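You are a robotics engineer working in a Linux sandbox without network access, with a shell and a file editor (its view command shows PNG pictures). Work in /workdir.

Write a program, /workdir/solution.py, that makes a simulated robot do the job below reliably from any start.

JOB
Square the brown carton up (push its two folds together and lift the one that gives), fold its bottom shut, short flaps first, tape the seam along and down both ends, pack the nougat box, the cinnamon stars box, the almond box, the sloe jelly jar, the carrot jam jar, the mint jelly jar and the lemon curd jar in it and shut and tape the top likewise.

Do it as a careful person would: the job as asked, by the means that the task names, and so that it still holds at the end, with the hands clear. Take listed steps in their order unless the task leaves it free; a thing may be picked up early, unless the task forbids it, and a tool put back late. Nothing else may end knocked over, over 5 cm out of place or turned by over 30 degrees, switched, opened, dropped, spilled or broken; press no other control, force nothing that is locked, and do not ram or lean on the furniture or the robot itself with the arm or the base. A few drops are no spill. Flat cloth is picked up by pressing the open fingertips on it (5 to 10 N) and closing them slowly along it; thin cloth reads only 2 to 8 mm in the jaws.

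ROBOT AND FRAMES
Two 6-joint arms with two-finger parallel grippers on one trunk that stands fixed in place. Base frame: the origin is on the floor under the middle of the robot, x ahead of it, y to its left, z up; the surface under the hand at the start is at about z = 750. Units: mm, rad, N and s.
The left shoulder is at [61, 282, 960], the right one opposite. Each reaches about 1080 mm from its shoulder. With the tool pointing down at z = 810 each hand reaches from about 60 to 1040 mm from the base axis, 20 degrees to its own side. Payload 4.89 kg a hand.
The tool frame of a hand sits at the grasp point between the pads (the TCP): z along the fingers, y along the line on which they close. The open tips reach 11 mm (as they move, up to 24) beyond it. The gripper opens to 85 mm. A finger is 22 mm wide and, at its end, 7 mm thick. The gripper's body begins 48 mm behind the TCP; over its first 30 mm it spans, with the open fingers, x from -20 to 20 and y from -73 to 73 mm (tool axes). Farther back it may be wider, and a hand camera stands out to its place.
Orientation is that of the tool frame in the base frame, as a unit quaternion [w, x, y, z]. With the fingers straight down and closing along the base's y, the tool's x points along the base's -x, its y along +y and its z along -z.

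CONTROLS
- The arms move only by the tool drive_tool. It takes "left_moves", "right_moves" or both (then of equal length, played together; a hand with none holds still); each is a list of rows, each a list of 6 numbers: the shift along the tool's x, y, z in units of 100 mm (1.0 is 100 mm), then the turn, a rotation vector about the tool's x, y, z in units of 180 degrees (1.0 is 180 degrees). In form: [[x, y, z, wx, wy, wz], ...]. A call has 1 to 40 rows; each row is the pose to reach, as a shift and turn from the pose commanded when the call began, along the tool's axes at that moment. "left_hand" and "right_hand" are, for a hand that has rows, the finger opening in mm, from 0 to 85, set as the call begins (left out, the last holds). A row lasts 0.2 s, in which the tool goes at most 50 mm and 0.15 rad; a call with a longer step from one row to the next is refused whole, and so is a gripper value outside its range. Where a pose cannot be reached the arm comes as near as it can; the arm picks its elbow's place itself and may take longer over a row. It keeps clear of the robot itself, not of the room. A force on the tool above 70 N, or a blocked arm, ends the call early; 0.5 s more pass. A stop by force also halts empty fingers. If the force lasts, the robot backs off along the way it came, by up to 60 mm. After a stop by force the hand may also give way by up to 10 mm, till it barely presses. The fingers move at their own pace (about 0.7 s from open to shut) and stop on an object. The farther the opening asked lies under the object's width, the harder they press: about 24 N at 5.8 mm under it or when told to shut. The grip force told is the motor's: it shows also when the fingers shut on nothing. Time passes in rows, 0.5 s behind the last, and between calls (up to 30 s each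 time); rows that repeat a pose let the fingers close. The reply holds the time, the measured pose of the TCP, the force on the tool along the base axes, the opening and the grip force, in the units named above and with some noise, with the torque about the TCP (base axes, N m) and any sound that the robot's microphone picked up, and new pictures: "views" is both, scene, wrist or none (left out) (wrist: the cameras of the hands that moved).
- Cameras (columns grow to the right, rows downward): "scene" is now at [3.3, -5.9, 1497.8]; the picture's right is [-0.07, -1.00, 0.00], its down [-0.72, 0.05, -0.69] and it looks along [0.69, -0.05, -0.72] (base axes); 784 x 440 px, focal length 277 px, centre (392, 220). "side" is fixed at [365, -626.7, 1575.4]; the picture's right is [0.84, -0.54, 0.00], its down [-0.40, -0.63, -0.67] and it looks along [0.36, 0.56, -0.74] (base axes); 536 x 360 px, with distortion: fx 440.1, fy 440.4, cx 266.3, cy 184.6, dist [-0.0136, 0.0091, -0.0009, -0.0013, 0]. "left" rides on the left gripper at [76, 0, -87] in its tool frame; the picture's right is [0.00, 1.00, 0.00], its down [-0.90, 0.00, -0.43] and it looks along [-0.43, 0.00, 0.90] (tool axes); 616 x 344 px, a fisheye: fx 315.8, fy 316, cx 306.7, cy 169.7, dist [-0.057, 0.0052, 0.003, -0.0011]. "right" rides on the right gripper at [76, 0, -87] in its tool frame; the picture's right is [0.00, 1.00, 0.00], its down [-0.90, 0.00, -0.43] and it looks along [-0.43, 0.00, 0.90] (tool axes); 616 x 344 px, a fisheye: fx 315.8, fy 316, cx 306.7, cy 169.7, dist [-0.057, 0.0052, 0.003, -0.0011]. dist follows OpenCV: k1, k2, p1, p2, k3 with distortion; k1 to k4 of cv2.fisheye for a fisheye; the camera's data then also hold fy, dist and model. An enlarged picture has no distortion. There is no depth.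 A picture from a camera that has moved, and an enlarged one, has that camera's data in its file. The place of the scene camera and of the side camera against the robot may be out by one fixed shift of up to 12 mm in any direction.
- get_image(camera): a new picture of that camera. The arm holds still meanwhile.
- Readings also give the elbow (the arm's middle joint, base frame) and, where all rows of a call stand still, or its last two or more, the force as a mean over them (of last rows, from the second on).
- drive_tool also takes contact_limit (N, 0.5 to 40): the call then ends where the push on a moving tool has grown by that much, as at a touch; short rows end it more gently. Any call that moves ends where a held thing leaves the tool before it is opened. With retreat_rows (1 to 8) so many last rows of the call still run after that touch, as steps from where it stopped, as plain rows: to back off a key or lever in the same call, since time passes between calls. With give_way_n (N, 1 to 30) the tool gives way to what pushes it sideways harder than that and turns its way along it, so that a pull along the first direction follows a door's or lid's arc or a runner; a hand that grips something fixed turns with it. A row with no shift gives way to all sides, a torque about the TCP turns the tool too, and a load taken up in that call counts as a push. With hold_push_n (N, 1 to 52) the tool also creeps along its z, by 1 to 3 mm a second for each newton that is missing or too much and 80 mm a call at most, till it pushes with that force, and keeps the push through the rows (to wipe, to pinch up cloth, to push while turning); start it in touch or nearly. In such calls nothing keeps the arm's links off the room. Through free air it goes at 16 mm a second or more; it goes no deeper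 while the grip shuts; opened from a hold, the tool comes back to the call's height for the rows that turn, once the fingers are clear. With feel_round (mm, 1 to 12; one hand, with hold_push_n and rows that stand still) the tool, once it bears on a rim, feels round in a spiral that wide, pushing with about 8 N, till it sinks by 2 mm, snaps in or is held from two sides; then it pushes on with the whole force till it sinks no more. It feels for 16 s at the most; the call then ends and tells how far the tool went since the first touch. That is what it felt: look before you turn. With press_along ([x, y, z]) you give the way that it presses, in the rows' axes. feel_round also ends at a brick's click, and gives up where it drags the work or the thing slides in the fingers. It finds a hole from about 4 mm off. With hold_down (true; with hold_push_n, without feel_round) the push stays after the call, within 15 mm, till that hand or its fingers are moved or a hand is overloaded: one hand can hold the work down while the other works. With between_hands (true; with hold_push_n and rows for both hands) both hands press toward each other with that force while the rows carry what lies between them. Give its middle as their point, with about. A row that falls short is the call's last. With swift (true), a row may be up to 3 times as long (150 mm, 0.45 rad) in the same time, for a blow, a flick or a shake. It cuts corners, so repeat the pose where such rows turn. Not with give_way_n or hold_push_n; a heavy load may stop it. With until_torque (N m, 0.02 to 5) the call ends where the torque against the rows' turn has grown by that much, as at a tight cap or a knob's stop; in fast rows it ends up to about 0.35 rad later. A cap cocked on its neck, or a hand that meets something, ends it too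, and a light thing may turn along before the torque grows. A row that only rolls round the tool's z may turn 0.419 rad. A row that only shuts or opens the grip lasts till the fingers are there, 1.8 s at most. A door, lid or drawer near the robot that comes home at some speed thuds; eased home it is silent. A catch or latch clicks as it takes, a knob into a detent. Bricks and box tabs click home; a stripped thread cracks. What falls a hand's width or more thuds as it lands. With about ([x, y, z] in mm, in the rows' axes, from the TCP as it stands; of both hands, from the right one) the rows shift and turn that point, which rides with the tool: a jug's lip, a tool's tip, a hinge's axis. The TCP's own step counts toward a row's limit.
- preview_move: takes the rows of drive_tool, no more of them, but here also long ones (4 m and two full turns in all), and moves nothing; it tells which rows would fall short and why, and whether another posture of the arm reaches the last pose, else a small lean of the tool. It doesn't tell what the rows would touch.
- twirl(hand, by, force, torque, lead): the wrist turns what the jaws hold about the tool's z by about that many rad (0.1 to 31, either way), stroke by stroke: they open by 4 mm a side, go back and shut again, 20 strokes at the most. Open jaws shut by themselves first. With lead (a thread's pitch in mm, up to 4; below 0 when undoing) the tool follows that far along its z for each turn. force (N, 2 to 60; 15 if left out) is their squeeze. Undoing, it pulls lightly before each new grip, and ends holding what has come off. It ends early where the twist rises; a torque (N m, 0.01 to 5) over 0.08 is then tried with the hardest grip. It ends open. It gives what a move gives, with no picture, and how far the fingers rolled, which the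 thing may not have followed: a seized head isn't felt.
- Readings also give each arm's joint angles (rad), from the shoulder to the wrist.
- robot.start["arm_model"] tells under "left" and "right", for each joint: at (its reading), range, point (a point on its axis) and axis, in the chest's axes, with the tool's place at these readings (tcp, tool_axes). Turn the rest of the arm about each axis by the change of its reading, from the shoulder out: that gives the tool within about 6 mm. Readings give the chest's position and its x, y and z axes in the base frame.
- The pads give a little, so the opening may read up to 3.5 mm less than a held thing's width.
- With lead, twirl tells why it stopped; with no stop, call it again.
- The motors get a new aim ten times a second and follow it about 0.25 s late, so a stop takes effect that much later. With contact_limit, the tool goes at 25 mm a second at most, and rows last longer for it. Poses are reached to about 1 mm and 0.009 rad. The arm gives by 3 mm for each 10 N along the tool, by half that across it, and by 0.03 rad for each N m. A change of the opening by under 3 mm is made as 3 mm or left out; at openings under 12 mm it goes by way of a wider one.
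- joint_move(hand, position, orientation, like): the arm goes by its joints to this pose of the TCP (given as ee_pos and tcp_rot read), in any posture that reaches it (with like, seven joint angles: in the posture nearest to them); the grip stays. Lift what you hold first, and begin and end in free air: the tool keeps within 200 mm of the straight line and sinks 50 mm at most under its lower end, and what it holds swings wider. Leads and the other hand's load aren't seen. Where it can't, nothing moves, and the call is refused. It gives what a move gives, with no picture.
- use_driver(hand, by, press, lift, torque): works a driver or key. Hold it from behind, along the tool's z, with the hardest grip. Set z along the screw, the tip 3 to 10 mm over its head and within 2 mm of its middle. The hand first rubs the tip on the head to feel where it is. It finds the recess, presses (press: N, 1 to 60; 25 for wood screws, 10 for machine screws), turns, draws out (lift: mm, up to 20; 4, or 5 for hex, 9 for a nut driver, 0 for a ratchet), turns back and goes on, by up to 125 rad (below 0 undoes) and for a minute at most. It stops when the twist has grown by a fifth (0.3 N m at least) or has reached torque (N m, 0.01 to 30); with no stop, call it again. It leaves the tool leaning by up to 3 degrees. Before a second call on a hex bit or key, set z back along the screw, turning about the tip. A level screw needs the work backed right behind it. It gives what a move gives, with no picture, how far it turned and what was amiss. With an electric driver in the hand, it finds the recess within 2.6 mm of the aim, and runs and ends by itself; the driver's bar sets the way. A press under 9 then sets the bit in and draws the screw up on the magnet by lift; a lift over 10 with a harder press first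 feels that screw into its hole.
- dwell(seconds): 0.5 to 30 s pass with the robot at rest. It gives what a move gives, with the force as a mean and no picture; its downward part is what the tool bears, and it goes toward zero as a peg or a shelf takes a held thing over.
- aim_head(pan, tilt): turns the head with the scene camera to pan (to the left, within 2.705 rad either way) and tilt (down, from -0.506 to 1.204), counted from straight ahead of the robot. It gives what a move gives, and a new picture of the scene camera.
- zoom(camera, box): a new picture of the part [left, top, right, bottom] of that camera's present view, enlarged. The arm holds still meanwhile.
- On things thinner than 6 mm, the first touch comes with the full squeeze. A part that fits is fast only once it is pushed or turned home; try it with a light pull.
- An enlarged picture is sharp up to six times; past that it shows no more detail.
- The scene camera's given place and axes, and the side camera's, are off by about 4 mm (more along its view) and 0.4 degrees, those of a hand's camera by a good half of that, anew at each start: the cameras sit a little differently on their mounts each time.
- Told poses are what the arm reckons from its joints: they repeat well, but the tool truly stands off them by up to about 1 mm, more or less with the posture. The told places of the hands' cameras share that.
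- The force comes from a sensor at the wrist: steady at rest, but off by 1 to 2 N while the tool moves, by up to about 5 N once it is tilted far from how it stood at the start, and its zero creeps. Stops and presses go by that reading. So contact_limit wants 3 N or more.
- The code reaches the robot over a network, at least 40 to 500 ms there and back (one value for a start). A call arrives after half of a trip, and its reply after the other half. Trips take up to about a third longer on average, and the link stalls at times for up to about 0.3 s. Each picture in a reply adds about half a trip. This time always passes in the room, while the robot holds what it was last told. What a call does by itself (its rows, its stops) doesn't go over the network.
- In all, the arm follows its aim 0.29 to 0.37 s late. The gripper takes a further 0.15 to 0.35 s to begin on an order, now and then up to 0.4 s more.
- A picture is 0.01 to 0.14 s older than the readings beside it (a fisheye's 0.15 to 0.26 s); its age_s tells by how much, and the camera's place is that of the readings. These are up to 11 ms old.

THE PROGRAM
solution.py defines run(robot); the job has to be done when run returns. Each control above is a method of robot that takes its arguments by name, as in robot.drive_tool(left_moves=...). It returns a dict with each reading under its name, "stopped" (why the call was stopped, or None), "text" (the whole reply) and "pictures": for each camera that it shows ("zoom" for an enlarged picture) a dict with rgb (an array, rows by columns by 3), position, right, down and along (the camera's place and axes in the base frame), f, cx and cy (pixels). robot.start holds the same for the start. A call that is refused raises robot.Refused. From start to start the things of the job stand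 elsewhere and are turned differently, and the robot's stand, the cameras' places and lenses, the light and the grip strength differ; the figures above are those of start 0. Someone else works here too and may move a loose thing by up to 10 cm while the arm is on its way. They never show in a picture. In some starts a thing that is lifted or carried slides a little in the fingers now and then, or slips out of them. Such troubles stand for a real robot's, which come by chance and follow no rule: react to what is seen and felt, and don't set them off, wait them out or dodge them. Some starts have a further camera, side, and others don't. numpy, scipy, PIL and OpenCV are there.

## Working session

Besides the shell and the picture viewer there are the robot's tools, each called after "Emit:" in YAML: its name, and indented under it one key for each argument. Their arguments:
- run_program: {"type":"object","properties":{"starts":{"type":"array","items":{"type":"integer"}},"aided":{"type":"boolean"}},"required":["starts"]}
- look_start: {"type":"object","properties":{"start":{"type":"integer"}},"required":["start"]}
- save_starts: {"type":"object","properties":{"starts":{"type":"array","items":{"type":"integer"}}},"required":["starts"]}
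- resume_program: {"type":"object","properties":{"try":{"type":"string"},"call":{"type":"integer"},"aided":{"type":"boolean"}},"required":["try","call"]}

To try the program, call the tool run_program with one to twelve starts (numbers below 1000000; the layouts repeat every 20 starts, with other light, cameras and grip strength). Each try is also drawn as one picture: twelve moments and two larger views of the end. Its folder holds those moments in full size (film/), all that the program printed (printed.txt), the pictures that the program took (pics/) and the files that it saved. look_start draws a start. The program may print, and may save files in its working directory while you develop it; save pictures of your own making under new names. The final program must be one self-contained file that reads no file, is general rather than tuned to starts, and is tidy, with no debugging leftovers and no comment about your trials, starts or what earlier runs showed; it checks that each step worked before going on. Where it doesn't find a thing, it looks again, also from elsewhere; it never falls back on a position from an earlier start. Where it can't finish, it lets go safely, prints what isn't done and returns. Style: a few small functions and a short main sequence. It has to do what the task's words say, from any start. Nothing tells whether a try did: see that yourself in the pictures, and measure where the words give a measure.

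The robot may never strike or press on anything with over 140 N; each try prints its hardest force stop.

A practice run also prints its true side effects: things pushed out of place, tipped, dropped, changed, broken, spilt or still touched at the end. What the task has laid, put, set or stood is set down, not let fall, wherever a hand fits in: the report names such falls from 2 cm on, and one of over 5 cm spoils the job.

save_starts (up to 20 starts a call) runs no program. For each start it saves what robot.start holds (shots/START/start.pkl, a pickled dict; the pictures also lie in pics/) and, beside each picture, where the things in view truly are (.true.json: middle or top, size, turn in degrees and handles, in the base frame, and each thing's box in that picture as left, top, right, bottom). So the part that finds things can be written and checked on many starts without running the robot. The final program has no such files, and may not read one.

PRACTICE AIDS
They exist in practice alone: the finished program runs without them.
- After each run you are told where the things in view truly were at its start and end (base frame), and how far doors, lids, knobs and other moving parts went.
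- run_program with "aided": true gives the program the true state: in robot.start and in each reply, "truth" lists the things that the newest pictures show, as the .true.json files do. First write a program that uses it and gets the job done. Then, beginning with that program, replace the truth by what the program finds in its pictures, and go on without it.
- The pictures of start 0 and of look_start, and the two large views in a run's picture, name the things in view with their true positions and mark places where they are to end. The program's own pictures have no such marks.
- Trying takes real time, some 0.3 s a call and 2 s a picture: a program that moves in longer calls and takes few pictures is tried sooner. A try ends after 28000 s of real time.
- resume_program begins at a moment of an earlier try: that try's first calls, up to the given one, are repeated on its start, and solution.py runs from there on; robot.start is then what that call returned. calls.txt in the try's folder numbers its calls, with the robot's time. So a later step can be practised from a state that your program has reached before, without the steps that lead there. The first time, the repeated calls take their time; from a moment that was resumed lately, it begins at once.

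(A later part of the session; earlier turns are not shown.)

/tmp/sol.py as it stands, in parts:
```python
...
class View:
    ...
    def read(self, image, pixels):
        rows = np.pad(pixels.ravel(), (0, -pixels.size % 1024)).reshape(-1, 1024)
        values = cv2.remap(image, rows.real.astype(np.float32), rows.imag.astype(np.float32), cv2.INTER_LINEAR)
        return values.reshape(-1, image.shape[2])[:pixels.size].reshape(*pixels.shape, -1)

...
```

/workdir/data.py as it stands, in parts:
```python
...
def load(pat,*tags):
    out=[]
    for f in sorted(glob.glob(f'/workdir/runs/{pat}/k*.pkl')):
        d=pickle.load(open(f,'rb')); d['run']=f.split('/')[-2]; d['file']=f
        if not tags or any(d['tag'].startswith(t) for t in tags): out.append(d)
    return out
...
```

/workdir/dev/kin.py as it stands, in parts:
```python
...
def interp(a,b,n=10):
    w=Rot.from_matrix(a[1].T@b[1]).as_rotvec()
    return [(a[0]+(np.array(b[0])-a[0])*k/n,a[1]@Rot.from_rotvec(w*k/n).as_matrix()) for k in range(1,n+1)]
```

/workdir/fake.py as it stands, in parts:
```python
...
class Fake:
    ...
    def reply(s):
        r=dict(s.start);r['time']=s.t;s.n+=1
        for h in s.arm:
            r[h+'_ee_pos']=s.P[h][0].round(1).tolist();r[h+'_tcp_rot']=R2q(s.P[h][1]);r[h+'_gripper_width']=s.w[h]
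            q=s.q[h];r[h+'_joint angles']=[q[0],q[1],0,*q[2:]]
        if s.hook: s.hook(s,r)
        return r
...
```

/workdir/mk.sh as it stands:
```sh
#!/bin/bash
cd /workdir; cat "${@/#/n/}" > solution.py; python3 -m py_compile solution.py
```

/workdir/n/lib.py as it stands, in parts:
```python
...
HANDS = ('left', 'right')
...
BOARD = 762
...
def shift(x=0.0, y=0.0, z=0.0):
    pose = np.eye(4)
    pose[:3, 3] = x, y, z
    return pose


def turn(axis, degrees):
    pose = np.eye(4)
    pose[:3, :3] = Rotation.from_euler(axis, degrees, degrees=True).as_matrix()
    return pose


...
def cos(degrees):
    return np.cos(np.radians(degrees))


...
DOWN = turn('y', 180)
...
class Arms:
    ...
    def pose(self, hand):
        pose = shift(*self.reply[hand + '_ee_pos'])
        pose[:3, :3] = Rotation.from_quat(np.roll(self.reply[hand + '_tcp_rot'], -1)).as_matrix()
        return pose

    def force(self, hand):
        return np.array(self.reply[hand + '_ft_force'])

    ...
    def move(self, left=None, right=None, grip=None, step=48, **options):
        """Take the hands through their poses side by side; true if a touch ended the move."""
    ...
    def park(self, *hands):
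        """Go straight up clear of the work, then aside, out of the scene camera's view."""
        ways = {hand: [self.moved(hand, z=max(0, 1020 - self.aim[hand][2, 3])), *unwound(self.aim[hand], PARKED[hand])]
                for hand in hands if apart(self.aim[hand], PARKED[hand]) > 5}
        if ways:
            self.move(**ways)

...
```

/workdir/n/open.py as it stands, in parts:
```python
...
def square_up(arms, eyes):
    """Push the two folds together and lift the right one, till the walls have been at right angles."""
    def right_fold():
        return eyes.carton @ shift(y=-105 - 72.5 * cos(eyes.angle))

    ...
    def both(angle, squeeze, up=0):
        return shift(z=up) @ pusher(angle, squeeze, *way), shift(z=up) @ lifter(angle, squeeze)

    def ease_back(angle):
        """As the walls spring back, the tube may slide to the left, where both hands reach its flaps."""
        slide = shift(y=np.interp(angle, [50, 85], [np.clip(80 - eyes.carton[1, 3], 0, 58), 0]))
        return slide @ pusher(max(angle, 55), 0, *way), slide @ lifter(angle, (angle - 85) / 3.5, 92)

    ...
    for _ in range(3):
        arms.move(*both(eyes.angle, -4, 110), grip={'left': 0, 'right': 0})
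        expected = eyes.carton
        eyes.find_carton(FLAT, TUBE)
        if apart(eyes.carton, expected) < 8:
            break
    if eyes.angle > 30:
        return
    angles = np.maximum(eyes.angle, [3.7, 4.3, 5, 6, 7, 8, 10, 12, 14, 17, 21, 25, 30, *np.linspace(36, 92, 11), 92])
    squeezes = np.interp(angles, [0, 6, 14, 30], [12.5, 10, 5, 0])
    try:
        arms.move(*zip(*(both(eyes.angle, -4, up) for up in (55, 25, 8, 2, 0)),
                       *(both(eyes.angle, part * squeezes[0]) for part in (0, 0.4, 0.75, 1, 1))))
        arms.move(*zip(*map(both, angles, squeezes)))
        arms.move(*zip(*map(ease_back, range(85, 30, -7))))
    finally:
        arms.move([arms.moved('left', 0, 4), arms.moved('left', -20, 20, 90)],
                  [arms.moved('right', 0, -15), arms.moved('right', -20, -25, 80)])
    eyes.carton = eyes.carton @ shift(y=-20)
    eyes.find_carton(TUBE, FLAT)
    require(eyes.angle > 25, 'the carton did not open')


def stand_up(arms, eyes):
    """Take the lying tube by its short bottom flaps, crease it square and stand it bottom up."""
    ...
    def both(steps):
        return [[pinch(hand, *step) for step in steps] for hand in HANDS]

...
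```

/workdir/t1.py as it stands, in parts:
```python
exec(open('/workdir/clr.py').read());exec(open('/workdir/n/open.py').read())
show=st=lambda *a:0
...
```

View /workdir/runs/039_start40/film.png

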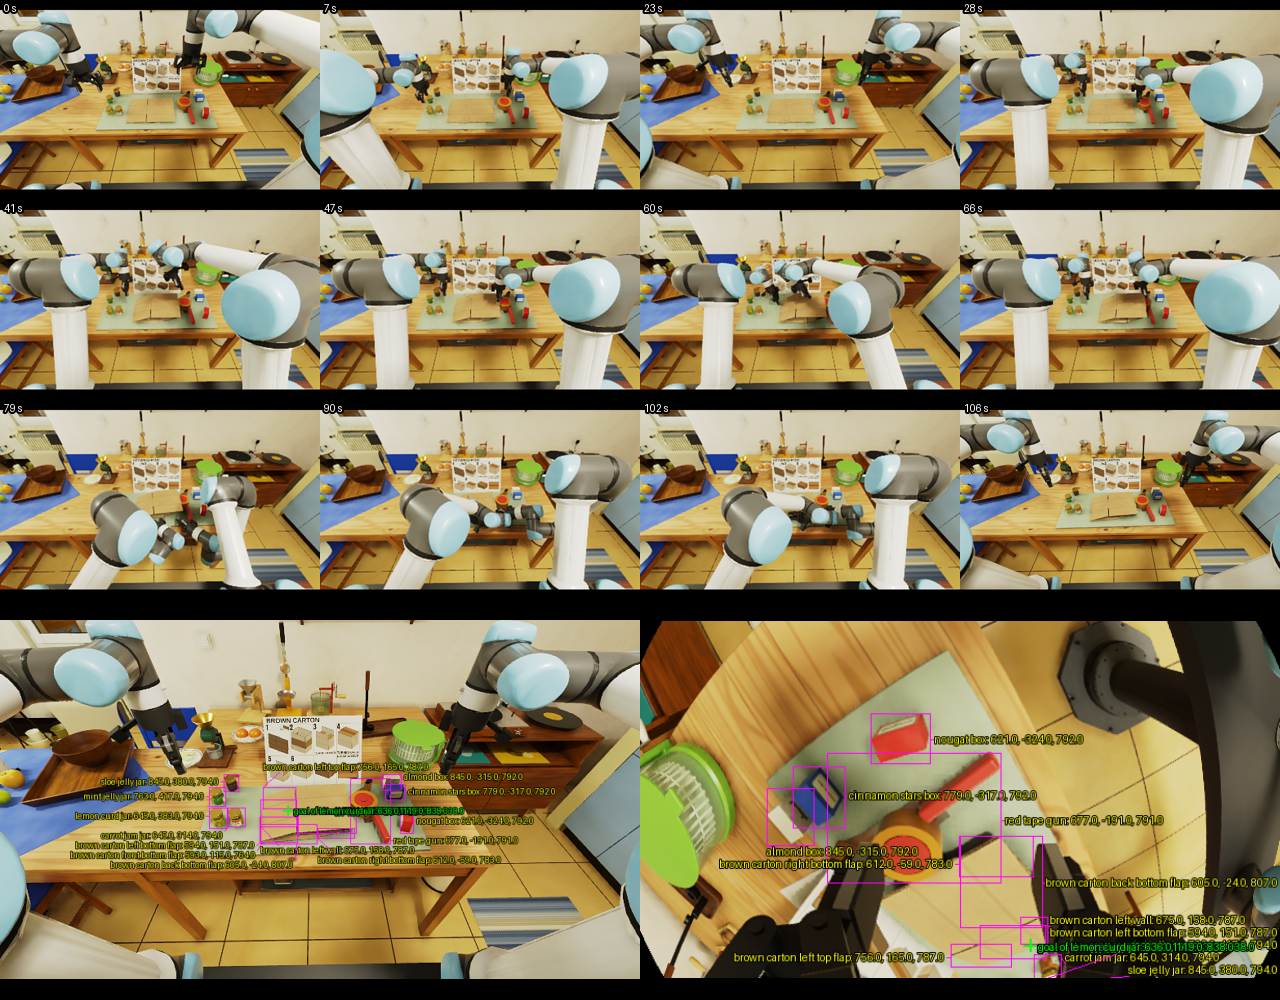

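```bash
cd /workdir; python3 - <<'E'
s=open('n/open.py').read()
body=s[s.index('    def right_fold():'):s.index('    def ease_back')]
open('n/x9.py','w').write('''
import types
def r1(a): return ' '.join('%.1f' % x for x in np.ravel(a))
def run(robot):
    arms = Arms(robot); eyes = types.SimpleNamespace(carton=shift(657.1, 64.5, BOARD) @ turn('z', -0.6), angle=1.8); way = (36, 20)
'''+body+'''
    angles = np.maximum(eyes.angle, [3.7, 4.3, 5, 6, 7, 8, 10, 12, 14, 17, 21, 25, 30, *np.linspace(36, 92, 11), 92])
    squeezes = np.interp(angles, [0, 6, 14, 30], [12.5, 10, 5, 0])
    arms.aim = dict(zip(HANDS, both(eyes.angle, squeezes[0])))
    rows = list(map(both, angles, squeezes)); ims = []
    for a, b in ((0, 16), *((k, k + 1) for k in range(16, 25))):
        try: arms.move(*zip(*rows[a:b]))
        except Failed as e: print(e); break
        finally:
            T = {t['name']: t for t in arms.reply['truth']['things']} if isinstance(arms.reply.get('truth'), dict) else {}
            r = robot.zoom(camera='scene', box=[310, 150, 450, 230]); ims.append(cv2.resize(r['pictures']['zoom']['rgb'], (616, 352)))
            T = r['truth']; T = {t['name']: t for t in (T['things'] if isinstance(T, dict) else T)}
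            print(b, '%.0f' % angles[b - 1], *[f"{h[0]} [{r1(arms.pose(h)[:3, 3] - arms.aim[h][:3, 3])}] F[{r1(arms.force(h))}]" for h in HANDS], [T[k].get('now') for k in T if 'back wall' in k], T.get('brown carton', {}).get('centre'))
    while len(ims) % 3: ims.append(ims[0] * 0)
    cv2.imwrite('seq.png', np.vstack([np.hstack(ims[i:i + 3]) for i in range(0, len(ims), 3)])[..., ::-1])
''')
E
./mk.sh lib.py x9.py; python3 -c "
import pickle
s=pickle.load(open('shots/0/start.pkl','rb'))
print(s['arm_model']['right']['range'],s['arm_model']['right']['at']); print(s['arm_model']['left']['range'])"
```

```text
[[-2.96706, 2.96706], [-1.65806, 1.95477], [0.0, 0.0], [0.03491, 2.86234], [-1.15192, 4.76475], [-2.96706, 2.96706], [-3.05433, 3.05433]] [0.36739, -0.02827, 0.0, 1.49697, 1.46992, 1.57062, 0.36739]
[[-2.96706, 2.96706], [-1.65806, 1.95477], [0.0, 0.0], [0.03491, 2.86234], [-1.15192, 4.76475], [-2.96706, 2.96706], [-3.05433, 3.05433]]
```

Emit:
resume_program:
  try: "039_start40"
  call: 20
  aided: true

```text
start 40: the program ran to its end; ended at 39 s after 8 calls; force stops 1, the hardest at 70 N; side effects: none; picture: runs/040_start40/film.png
truly, at the start (base frame, mm): nougat box middle [594.0, -335.0, 792.0], turned 165.0 degrees; brown carton inside top [613.0, 137.0, 838.0], turned -90.0 degrees; cinnamon stars box middle [753.0, -330.0, 792.0], turned -90.0 degrees; almond box middle [819.0, -330.0, 792.0], turned -90.0 degrees; sloe jelly jar middle [831.0, 365.0, 794.0], turned 56.0 degrees; carrot jam jar middle [630.0, 303.0, 794.0], turned -90.0 degrees; mint jelly jar middle [750.0, 404.0, 794.0], turned 24.0 degrees; lemon curd jar middle [631.0, 372.0, 794.0], turned -166.0 degrees; red tape gun middle [658.0, -204.0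, 791.0], turned 3.0 degrees; brown carton left bottom flap middle [574.0, 170.0, 770.0], turned to 0.2 degrees (shut 90.0, open 0.0); brown carton back bottom flap middle [570.0, -8.0, 773.0], turned to 0.2 degrees (shut 90.0, open 0.0); brown carton front bottom flap middle [570.0, 137.0, 764.0], turned to -0.1 degrees (shut 90.0, open 0.0); brown carton back wall middle [655.0, -8.0, 773.0], turned to 178.0 degrees (shut 90.0, open 0.0); brown carton left wall middle [655.0, 170.0, 770.0], turned to 2.0 degrees (shut 90.0, open 0.0)
truly, at the end (base frame, mm): nougat box middle [594.0, -335.0, 792.0], turned 165.0 degrees; brown carton inside top [614.0, 93.0, 838.0], turned -91.0 degrees; cinnamon stars box middle [753.0, -330.0, 792.0], turned -90.0 degrees; almond box middle [819.0, -330.0, 792.0], turned -90.0 degrees; sloe jelly jar middle [831.0, 365.0, 794.0], turned 56.0 degrees; carrot jam jar middle [630.0, 303.0, 794.0], turned -90.0 degrees; mint jelly jar middle [750.0, 404.0, 794.0], turned 24.0 degrees; lemon curd jar middle [631.0, 372.0, 794.0], turned -166.0 degrees; brown carton left top flap middle [738.0, 130.0, 796.0], turned to 0.2 degrees (shut 90.0, open 0.0); brown carton left wall middle [657.0, 131.0, 796.0], turned to 22.9 degrees (shut 90.0, open 0.0); brown carton back wall middle [655.0, -41.0, 825.0], turned to 157.1 degrees (shut 90.0, open 0.0); brown carton front top flap middle [742.0, 91.0, 765.0], turned to 0.0 degrees (shut 90.0, open 0.0); brown carton right wall middle [654.0, -81.0, 793.0], turned to 22.9 degrees (shut 90.0, open 0.0); brown carton back bottom flap middle [570.0, -40.0, 824.0], turned to 0.2 degrees (shut 90.0, open 0.0); brown carton right bottom flap middle [573.0, -80.0, 792.0], turned to -0.1 degrees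 (shut 90.0, open 0.0); brown carton left bottom flap middle [576.0, 132.0, 796.0], turned to 0.2 degrees (shut 90.0, open 0.0)
truly, parts that move: brown carton left bottom flap turns from 90 (shut) to 0 (open) degrees: 0.2 at the start, 0.2 to 0.2 on the way, 0.2 at the end; brown carton back bottom flap turns from 90 (shut) to 0 (open) degrees: 0.2 at the start, 0.2 to 0.2 on the way, 0.2 at the end; brown carton front bottom flap turns from 90 (shut) to 0 (open) degrees: -0.1 at the start, -0.1 to -0.1 on the way, -0.1 at the end; brown carton back wall turns from 90 (shut) to 0 (open) degrees: 178 at the start, 157.1 to 178 on the way, 157.1 at the end; brown carton left wall turns from 90 (shut) to 0 (open) degrees: 2 at the start, 2 to 22.9 on the way, 22.9 at the end; brown carton back top flap turns from 90 (shut) to 0 (open) degrees: 0.2 at the start, 0.2 to 0.2 on the way, 0.2 at the end; brown carton left top flap turns from 90 (shut) to 0 (open) degrees: 0.2 at the start, 0.2 to 0.2 on the way, 0.2 at the end; brown carton front top flap turns from 90 (shut) to 0 (open) degrees: -0.1 at the start, -0.1 to -0 on the way, 0 at the end
16 47 l [3.2 12.7 -0.1] F[5.9 38.4 0.2] r [-1.1 -10.1 2.1] F[-6.6 -33.9 8.5] [177.9] None
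17 53 l [4.2 16.6 -0.1] F[5.6 47.3 -0.9] r [-0.2 -13.1 3.1] F[-8.0 -42.0 12.4] [177.9] None
18 58 l [4.3 19.7 -1.7] F[8.4 56.0 -2.5] r [-0.3 -16.8 5.7] F[-9.7 -51.9 17.8] [177.9] None
stopped in row 1 (right hand): the force on the tool passed its limit at 70 N (the readings are from after the stop); the commanded pose is now the measured one
19 64 l [0.0 0.0 0.0] F[-0.7 -0.1 0.5] r [0.0 0.0 0.0] F[0.6 -0.5 -1.7] [157.1] None
```

View /workdir/runs/040_start40/seq.png

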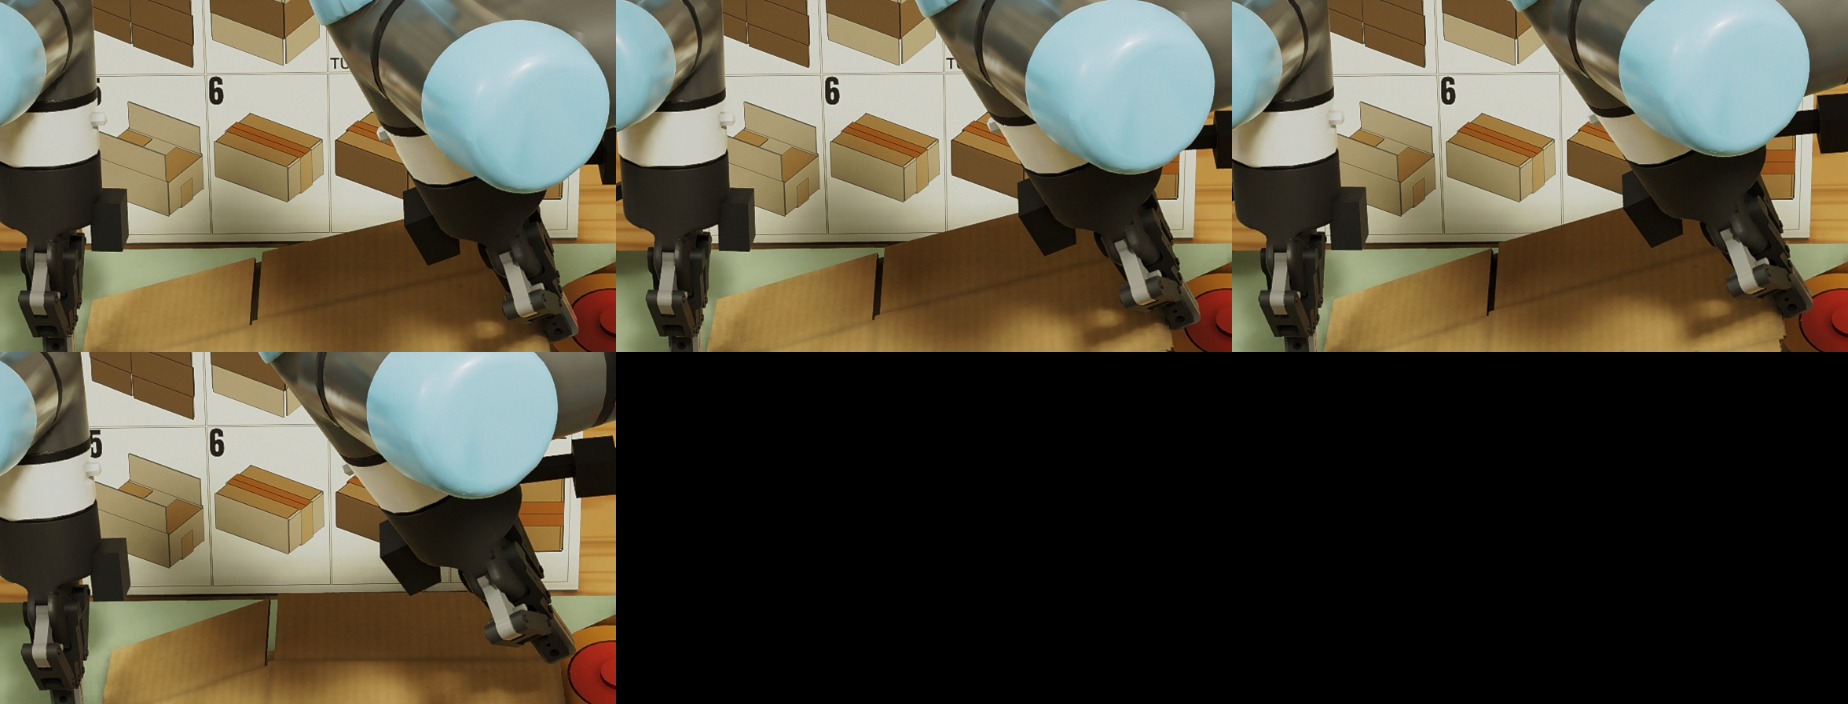

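```bash
cd /workdir; cat > n/x9.py <<'E'

def r1(a): return ' '.join('%.1f' % x for x in np.ravel(a))
def run(robot):
    arms = Arms(robot); K = {}
    def truth():
        T = robot.zoom(camera='scene', box=[250, 130, 530, 290])['truth']; K.update({t['name']: t for t in (T['things'] if isinstance(T, dict) else T)})
        now = {t['name']: t for t in (T['things'] if isinstance(T, dict) else T)}
        return now['brown carton left wall']['now'] if 'brown carton left wall' in now else 180 - K['brown carton back wall']['now']
    arms.park(*HANDS)
    # pusher lean, pusher tip height, pitch, lifter lean, lift heights
    for name, (pl, pz, pitch, ll, top) in dict(now=(0, 2, 0, 0, 24), pitched=(0, 4.4, 20, 0, 24), low=(0, 2, 0, 0, 4), out10=(10, 2, 0, 0, 24), out10hi=(10, 4, 0, 0, 24), in10=(0, 2, 0, 12, 24), lout=(0, 2, 0, -8, 24)).items():
        a = truth(); t = K['brown carton inside']; c = shift(*t['top'][:2], BOARD) @ turn('z', t['yaw'] + 90) @ shift(42, -72.5 * cos(a))
        half = 105 + 72.5 * cos(a)
        def both(s, z, up=0):
            return (c @ shift(-20 + 56 * (pitch > 0), half - s, pz + up) @ turn('x', -pl) @ turn('y', pitch) @ turn('z', -90) @ DOWN @ shift(11, 0, -24),
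                    c @ shift(-20, -half + s, 12 + z + up) @ turn('x', -ll) @ turn('z', 90) @ DOWN @ shift(11, 0, -14))
        arms.move(*both(-4, 0, 110), grip={'left': 0, 'right': 0})
        arms.move(*zip(*(both(-4, 0, up) for up in (55, 25, 8, 2, 0)), both(0, 0)))
        out = []
        for s, z in ((5, 0), (12.5, 0), (12.5, 2), (12.5, 4), (11, 8), (10, 14), (10, 24), (16, 24), (22, 24), (28, 24)):
            arms.move(*zip(*[both(s, min(z, top))] * 2)); b = truth()
            out.append('%.0f/%.0f:%.0fN,%.0f>%.1f' % (s, min(z, top), arms.force('left')[1], arms.force('right')[2], b))
            if b > 9 or arms.force('left')[1] > 55: break
        print(name, 'a0=%.1f' % a, 'tip%.1f' % ((arms.pose('left') @ [-11, 0, 24, 1])[2] - BOARD), *out)
        arms.move(*zip(both(s / 2, min(z, top) / 2), both(0, 0), both(-8, 0), both(-8, 0, 110)))
E
./mk.sh lib.py x9.py
```

```text
(no output)
```

Emit:
run_program:
  starts: [40,52,56]
  aided: true

```text
start 40: the program crashed; ended at 58 s after 71 calls; force stops 1, the hardest at 70 N; side effects: pc carton left is still touched; picture: runs/041_start40/film.png
truly, at the start (base frame, mm): nougat box middle [594.0, -335.0, 792.0], turned 165.0 degrees; brown carton inside top [613.0, 137.0, 838.0], turned -90.0 degrees; cinnamon stars box middle [753.0, -330.0, 792.0], turned -90.0 degrees; almond box middle [819.0, -330.0, 792.0], turned -90.0 degrees; sloe jelly jar middle [831.0, 365.0, 794.0], turned 56.0 degrees; carrot jam jar middle [630.0, 303.0, 794.0], turned -90.0 degrees; mint jelly jar middle [750.0, 404.0, 794.0], turned 24.0 degrees; lemon curd jar middle [631.0, 372.0, 794.0], turned -166.0 degrees; red tape gun middle [658.0, -204.0, 791.0], turned 3.0 degrees; brown carton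 left bottom flap middle [574.0, 170.0, 770.0], turned to 0.2 degrees (shut 90.0, open 0.0); brown carton back bottom flap middle [570.0, -8.0, 773.0], turned to 0.2 degrees (shut 90.0, open 0.0); brown carton front bottom flap middle [570.0, 137.0, 764.0], turned to -0.1 degrees (shut 90.0, open 0.0); brown carton back wall middle [655.0, -8.0, 773.0], turned to 178.0 degrees (shut 90.0, open 0.0); brown carton left wall middle [655.0, 170.0, 770.0], turned to 2.0 degrees (shut 90.0, open 0.0)
truly, at the end (base frame, mm): brown carton middle [659.0, 153.0, 764.0], turned -91.0 degrees; nougat box middle [594.0, -335.0, 792.0], turned 165.0 degrees; brown carton inside top [616.0, 154.0, 838.0], turned -91.0 degrees; cinnamon stars box middle [753.0, -330.0, 792.0], turned -90.0 degrees; almond box middle [819.0, -330.0, 792.0], turned -90.0 degrees; sloe jelly jar middle [831.0, 365.0, 794.0], turned 56.0 degrees; carrot jam jar middle [620.0, 297.0, 801.0], turned -63.0 degrees; mint jelly jar middle [750.0, 404.0, 794.0], turned 24.0 degrees; lemon curd jar middle [631.0, 372.0, 794.0], turned -166.0 degrees; brown carton left wall middle [659.0, 186.0, 770.0], turned to 2.0 degrees (shut 90.0, open 0.0); brown carton left bottom flap middle [578.0, 187.0, 770.0], turned to -0.4 degrees (shut 90.0, open 0.0); brown carton right wall middle [655.0, -24.0, 766.0], turned to 2.0 degrees (shut 90.0, open 0.0); red tape gun middle [659.0, -204.0, 791.0], turned 3.0 degrees; brown carton right bottom flap middle [574.0, -23.0, 766.0], turned to -0.0 degrees (shut 90.0, open 0.0); brown carton front bottom flap middle [573.0, 155.0, 764.0], turned to 0.3 degrees (shut 90.0, open 0.0); brown carton back wall middle [656.0, 8.0, 773.0], turned to 178.0 degrees (shut 90.0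, open 0.0)
truly, parts that move: brown carton left bottom flap turns from 90 (shut) to 0 (open) degrees: 0.2 at the start, -0.4 to 0.2 on the way, -0.4 at the end; brown carton back bottom flap turns from 90 (shut) to 0 (open) degrees: 0.2 at the start, 0.2 to 0.2 on the way, 0.2 at the end; brown carton front bottom flap turns from 90 (shut) to 0 (open) degrees: -0.1 at the start, -0.1 to 0.3 on the way, 0.3 at the end; brown carton back wall turns from 90 (shut) to 0 (open) degrees: 178 at the start, 168.2 to 178 on the way, 178 at the end; brown carton left wall turns from 90 (shut) to 0 (open) degrees: 2 at the start, 2 to 11.8 on the way, 2 at the end; brown carton right bottom flap turns from 90 (shut) to 0 (open) degrees: -0.2 at the start, -0.2 to -0 on the way, -0 at the end; brown carton left top flap turns from 90 (shut) to 0 (open) degrees: 0.2 at the start, -0.3 to 0.2 on the way, -0.3 at the end; brown carton front top flap turns from 90 (shut) to 0 (open) degrees: 0 at the start, 0 to 0 on the way, 0 at the end
now a0=2.0 tip1.7 5/0:14N,0>2.0 12/0:35N,2>2.0 12/2:35N,0>2.4 12/4:35N,-0>3.3 11/8:30N,0>5.0 10/14:27N,2>7.6 10/24:26N,2>11.8
pitched a0=2.0 tip4.4 5/0:12N,1>2.0 12/0:32N,2>2.0 12/2:33N,-0>2.0 12/4:33N,-0>2.0 11/8:27N,-0>2.0 10/14:24N,-0>2.0 10/24:23N,0>2.0 16/24:40N,2>2.0 22/24:57N,3>2.0
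low a0=2.0 tip2.0 5/0:14N,1>2.0 12/0:35N,2>2.0 12/2:36N,-0>2.3 12/4:36N,-0>3.2 11/4:30N,0>3.2 10/4:28N,-0>3.2 10/4:28N,-0>3.3 16/4:44N,1>3.3 22/4:62N,2>3.1
Traceback (most recent call last):
  File "solution.py", line 198, in run
    arms.move(*zip(*[both(s, min(z, top))] * 2)); b = truth()
    ~~~~~~~~~^^^^^^^^^^^^^^^^^^^^^^^^^^^^^^^^^^^
  File "solution.py", line 121, in move
    return any(self.drive({hand: poses[first:first + 40] for hand, poses in rows.items()}, options)
  File "solution.py", line 121, in <genexpr>
    return any(self.drive({hand: poses[first:first + 40] for hand, poses in rows.items()}, options)
               ~~~~~~~~~~^^^^^^^^^^^^^^^^^^^^^^^^^^^^^^^^^^^^^^^^^^^^^^^^^^^^^^^^^^^^^^^^^^^^^^^^^^
  File "solution.py", line 144, in drive
    require(touched or not stopped, stopped)
    ~~~~~~~^^^^^^^^^^^^^^^^^^^^^^^^^^^^^^^^^
  File "solution.py", line 26, in require
    raise Failed(trouble)
<run_path>.Failed: stopped in row 2 (left hand): the force on the tool passed its limit at 70 N (the readings are from after the stop); the commanded pose is now the measured one

start 52: the program ran to its end; ended at 131 s after 141 calls; force stops 0; side effects: none; picture: runs/041_start52/film.png
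truly, at the start (base frame, mm): brown carton middle [605.0, 87.0, 764.0], turned -90.0 degrees; nougat box middle [667.0, -418.0, 792.0], turned -101.0 degrees; brown carton inside top [563.0, 87.0, 838.0], turned -90.0 degrees; cinnamon stars box middle [578.0, -415.0, 792.0], turned 64.0 degrees; almond box middle [769.0, -380.0, 792.0], turned -90.0 degrees; sloe jelly jar middle [665.0, 346.0, 794.0], turned 12.0 degrees; carrot jam jar middle [672.0, 239.0, 794.0], turned -57.0 degrees; mint jelly jar middle [482.0, 247.0, 794.0], turned 152.0 degrees; lemon curd jar middle [562.0, 309.0, 794.0], turned 63.0 degrees; red tape gun middle [608.0, -254.0, 791.0], turned 3.0 degrees; brown carton right bottom flap middle [524.0, -90.0, 766.0], turned to -0.0 degrees (shut 90.0, open 0.0); brown carton back wall middle [605.0, -58.0, 773.0], turned to 178.0 degrees (shut 90.0, open 0.0); brown carton back bottom flap middle [520.0, -58.0, 773.0], turned to 0.0 degrees (shut 90.0, open 0.0); brown carton left bottom flap middle [524.0, 120.0, 770.0], turned to 0.0 degrees (shut 90.0, open 0.0); brown carton back top flap middle [690.0, -58.0, 773.0], turned to 0.0 degrees (shut 90.0, open 0.0); brown carton left wall middle [605.0, 120.0, 770.0], turned to 2.0 degrees (shut 90.0, open 0.0)
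truly, at the end (base frame, mm): brown carton middle [608.0, 120.0, 764.0], turned -90.0 degrees; nougat box middle [667.0, -418.0, 792.0], turned -101.0 degrees; brown carton inside top [566.0, 119.0, 838.0], turned -90.0 degrees; cinnamon stars box middle [578.0, -415.0, 792.0], turned 64.0 degrees; almond box middle [769.0, -380.0, 792.0], turned -90.0 degrees; sloe jelly jar middle [665.0, 346.0, 794.0], turned 12.0 degrees; carrot jam jar middle [670.0, 255.0, 786.0], turned 0.0 degrees; mint jelly jar middle [482.0, 247.0, 794.0], turned 152.0 degrees; lemon curd jar middle [562.0, 309.0, 794.0], turned 63.0 degrees; red tape gun middle [609.0, -254.0, 791.0], turned 3.0 degrees; brown carton left wall middle [607.0, 152.0, 770.0], turned to 2.0 degrees (shut 90.0, open 0.0); brown carton right wall middle [609.0, -58.0, 766.0], turned to 2.0 degrees (shut 90.0, open 0.0); brown carton left bottom flap middle [526.0, 152.0, 770.0], turned to 0.0 degrees (shut 90.0, open 0.0); brown carton right bottom flap middle [528.0, -58.0, 766.0], turned to -0.0 degrees (shut 90.0, open 0.0); brown carton back wall middle [609.0, -25.0, 773.0], turned to 178.0 degrees (shut 90.0, open 0.0); parcel work board middle [615.0, -30.0, 756.0], turned -90.0 degrees
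truly, parts that move: brown carton right bottom flap turns from 90 (shut) to 0 (open) degrees: -0 at the start, -0 to -0 on the way, -0 at the end; brown carton back wall turns from 90 (shut) to 0 (open) degrees: 178 at the start, 168.3 to 178 on the way, 178 at the end; brown carton back bottom flap turns from 90 (shut) to 0 (open) degrees: 0 at the start, 0 to 0 on the way, 0 at the end; brown carton left bottom flap turns from 90 (shut) to 0 (open) degrees: 0 at the start, 0 to 0 on the way, 0 at the end; brown carton back top flap turns from 90 (shut) to 0 (open) degrees: 0 at the start, 0 to 0 on the way, 0 at the end; brown carton left wall turns from 90 (shut) to 0 (open) degrees: 2 at the start, 2 to 11.7 on the way, 2 at the end; brown carton left top flap turns from 90 (shut) to 0 (open) degrees: 0 at the start, 0 to 0.1 on the way, 0.1 at the end; brown carton front top flap turns from 90 (shut) to 0 (open) degrees: 0 at the start, 0 to 0.1 on the way, 0.1 at the end
now a0=2.0 tip1.6 5/0:14N,2>2.0 12/0:36N,6>2.0 12/2:37N,0>2.0 12/4:37N,0>2.9 11/8:34N,-0>4.8 10/14:29N,2>7.1 10/24:28N,2>11.6
pitched a0=2.0 tip8.4 5/0:-8N,0>2.0 12/0:-18N,0>2.0 12/2:-20N,1>2.0 12/4:-21N,-0>2.0 11/8:-2N,-0>2.0 10/14:-5N,-0>2.0 10/24:-5N,-1>2.0 16/24:6N,-0>2.0 22/24:6N,-0>2.0 28/24:6N,0>2.0
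low a0=2.0 tip2.1 5/0:14N,1>2.0 12/0:35N,3>2.0 12/2:36N,0>2.2 12/4:36N,1>3.3 11/4:33N,1>3.2 10/4:30N,1>3.4 10/4:31N,1>3.4 16/4:44N,1>3.2 22/4:64N,1>3.0
out10 a0=2.0 tip3.7 5/0:16N,1>2.0 12/0:36N,2>2.0 12/2:35N,0>2.1 12/4:36N,1>3.0 11/8:33N,0>4.6 10/14:28N,1>7.2 10/24:27N,2>11.5
out10hi a0=2.0 tip4.2 5/0:14N,1>2.0 12/0:36N,2>2.0 12/2:36N,0>2.3 12/4:36N,0>3.1 11/8:30N,0>4.8 10/14:27N,1>7.1 10/24:26N,2>11.2
in10 a0=2.0 tip2.1 5/0:14N,2>2.0 12/0:35N,5>2.0 12/2:35N,2>2.0 12/4:35N,1>2.6 11/8:32N,1>4.7 10/14:27N,2>7.3 10/24:25N,3>11.7
lout a0=2.0 tip2.0 5/0:15N,3>2.0 12/0:37N,4>2.0 12/2:37N,-0>2.0 12/4:37N,-1>2.0 11/8:34N,-1>2.0 10/14:30N,0>2.0 10/24:30N,1>2.0 16/24:46N,3>2.0 22/24:65N,3>2.0

start 56: the program ran to its end; ended at 104 s after 135 calls; force stops 0; side effects: none; picture: runs/041_start56/film.png
truly, at the start (base frame, mm): brown carton middle [555.0, 237.0, 764.0], turned -90.0 degrees; nougat box middle [493.0, -231.0, 792.0], turned -68.0 degrees; brown carton inside top [513.0, 237.0, 838.0], turned -90.0 degrees; cinnamon stars box middle [607.0, -253.0, 792.0], turned -159.0 degrees; almond box middle [719.0, -230.0, 792.0], turned -90.0 degrees; sloe jelly jar middle [704.0, 394.0, 794.0], turned 90.0 degrees; carrot jam jar middle [560.0, 486.0, 794.0], turned 89.0 degrees; mint jelly jar middle [446.0, 437.0, 794.0], turned -151.0 degrees; lemon curd jar middle [728.0, 495.0, 794.0], turned 41.0 degrees; red tape gun middle [559.0, -104.0, 791.0], turned 3.0 degrees; brown carton back wall middle [555.0, 93.0, 773.0], turned to 178.0 degrees (shut 90.0, open 0.0); brown carton back top flap middle [640.0, 93.0, 773.0], turned to 0.0 degrees (shut 90.0, open 0.0); brown carton back bottom flap middle [470.0, 93.0, 773.0], turned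 to 0.0 degrees (shut 90.0, open 0.0); parcel work board middle [565.0, 120.0, 756.0], turned -90.0 degrees; carton leaflet middle [855.0, 120.0, 883.0], turned -90.0 degrees; brown carton front top flap middle [640.0, 237.0, 764.0], turned to -0.0 degrees (shut 90.0, open 0.0)
truly, at the end (base frame, mm): brown carton middle [555.0, 239.0, 764.0], turned -90.0 degrees; nougat box middle [493.0, -231.0, 792.0], turned -68.0 degrees; brown carton inside top [513.0, 239.0, 838.0], turned -90.0 degrees; cinnamon stars box middle [607.0, -253.0, 792.0], turned -159.0 degrees; almond box middle [719.0, -230.0, 792.0], turned -90.0 degrees; sloe jelly jar middle [704.0, 394.0, 794.0], turned 90.0 degrees; carrot jam jar middle [560.0, 486.0, 794.0], turned 89.0 degrees; mint jelly jar middle [446.0, 437.0, 794.0], turned -151.0 degrees; lemon curd jar middle [728.0, 495.0, 794.0], turned 41.0 degrees; red tape gun middle [559.0, -104.0, 791.0], turned 3.0 degrees; brown carton left wall middle [555.0, 271.0, 770.0], turned to 2.0 degrees (shut 90.0, open 0.0); brown carton right wall middle [555.0, 61.0, 766.0], turned to 2.0 degrees (shut 90.0, open 0.0); brown carton left bottom flap middle [474.0, 271.0, 770.0], turned to 0.0 degrees (shut 90.0, open 0.0); brown carton right bottom flap middle [474.0, 61.0, 766.0], turned to -0.0 degrees (shut 90.0, open 0.0); brown carton back wall middle [555.0, 94.0, 773.0], turned to 178.0 degrees (shut 90.0, open 0.0); brown carton left top flap middle [637.0, 271.0, 770.0], turned to 0.0 degrees (shut 90.0, open 0.0)
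truly, parts that move: brown carton back wall turns from 90 (shut) to 0 (open) degrees: 178 at the start, 168.4 to 178 on the way, 178 at the end; brown carton back top flap turns from 90 (shut) to 0 (open) degrees: 0 at the start, 0 to 0 on the way, 0 at the end; brown carton back bottom flap turns from 90 (shut) to 0 (open) degrees: 0 at the start, 0 to 0 on the way, 0 at the end; brown carton front top flap turns from 90 (shut) to 0 (open) degrees: -0 at the start, -0 to -0 on the way, 0 at the end; brown carton left wall turns from 90 (shut) to 0 (open) degrees: 2 at the start, 2 to 11.7 on the way, 2 at the end; brown carton left bottom flap turns from 90 (shut) to 0 (open) degrees: 0 at the start, 0 to 0 on the way, 0 at the end; brown carton left top flap turns from 90 (shut) to 0 (open) degrees: 0 at the start, 0 to 0 on the way, 0 at the end; brown carton front bottom flap turns from 90 (shut) to 0 (open) degrees: -0 at the start, -0 to -0 on the way, 0 at the end
now a0=2.0 tip2.2 5/0:15N,2>2.0 12/0:38N,3>2.0 12/2:38N,2>2.0 12/4:37N,0>2.7 11/8:33N,1>4.6 10/14:30N,2>7.1 10/24:29N,4>11.7
pitched a0=2.0 tip4.8 5/0:14N,2>2.0 12/0:36N,4>2.0 12/2:36N,2>2.0 12/4:36N,-0>2.6 11/8:31N,0>4.4 10/14:27N,2>6.9 10/24:26N,3>11.2
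low a0=2.0 tip2.5 5/0:14N,2>2.0 12/0:38N,4>2.0 12/2:37N,1>2.0 12/4:38N,1>2.7 11/4:33N,1>2.8 10/4:30N,1>3.0 10/4:30N,1>3.0 16/4:46N,1>2.7 22/4:65N,2>2.2
out10 a0=2.0 tip3.4 5/0:15N,2>2.0 12/0:36N,6>2.0 12/2:36N,1>2.0 12/4:36N,0>2.8 11/8:31N,1>4.6 10/14:28N,1>7.0 10/24:27N,3>11.6
out10hi a0=2.0 tip4.6 5/0:14N,2>2.0 12/0:36N,3>2.0 12/2:36N,0>2.0 12/4:36N,1>2.6 11/8:30N,1>4.6 10/14:26N,1>7.2 10/24:25N,3>11.6
in10 a0=2.0 tip2.3 5/0:14N,2>2.0 12/0:37N,5>2.0 12/2:37N,3>2.0 12/4:36N,1>2.5 11/8:32N,1>4.3 10/14:28N,3>6.9 10/24:26N,3>11.4
lout a0=2.0 tip2.2 5/0:14N,5>2.0 12/0:38N,5>2.0 12/2:38N,2>2.0 12/4:39N,0>2.0 11/8:34N,1>2.0 10/14:30N,0>2.0 10/24:30N,2>2.0 16/24:48N,3>2.0 22/24:66N,4>2.0
```

```bash
cd /workdir; python3 - <<'E'
s=open('n/x9.py').read()
a=s.index('dict(now='); b=s.index('.items():',a)
s=s[:a]+"dict(A=(0,2,0,0,24),B=(0,2,0,10,24),C=(5,2,0,10,24),D=(0,4.4,20,0,24),E=(0,4.4,20,10,24),F=(5,3.6,20,10,24),G=(-6,2,0,10,24),H=(5,5.5,0,10,24))"+s[b:]
a=s.index('        out = []'); 
s=s[:a]+'''        out = []
        for s in (3, 5, 8, 12.5):
            arms.move(*zip(*[both(s, z) for z in (0, 0, 2, 4, 8, 14, 14)])); b = truth()
            out.append('%.0f:%.0fN>%.1f' % (s, arms.force('left')[1], b))
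            arms.move(*zip(both(s, 6), both(s, 0), both(0, 0)))
            if b > 5: break
        print(name, 'tip%.1f' % ((arms.pose('left') @ [-11, 0, 24, 1])[2] - BOARD), *out)
        arms.move(*zip(both(-5, 0), both(-5, 0, 110)))
'''
open('n/x9.py','w').write(s)
E
./mk.sh lib.py x9.py
```

```text
(no output)
```

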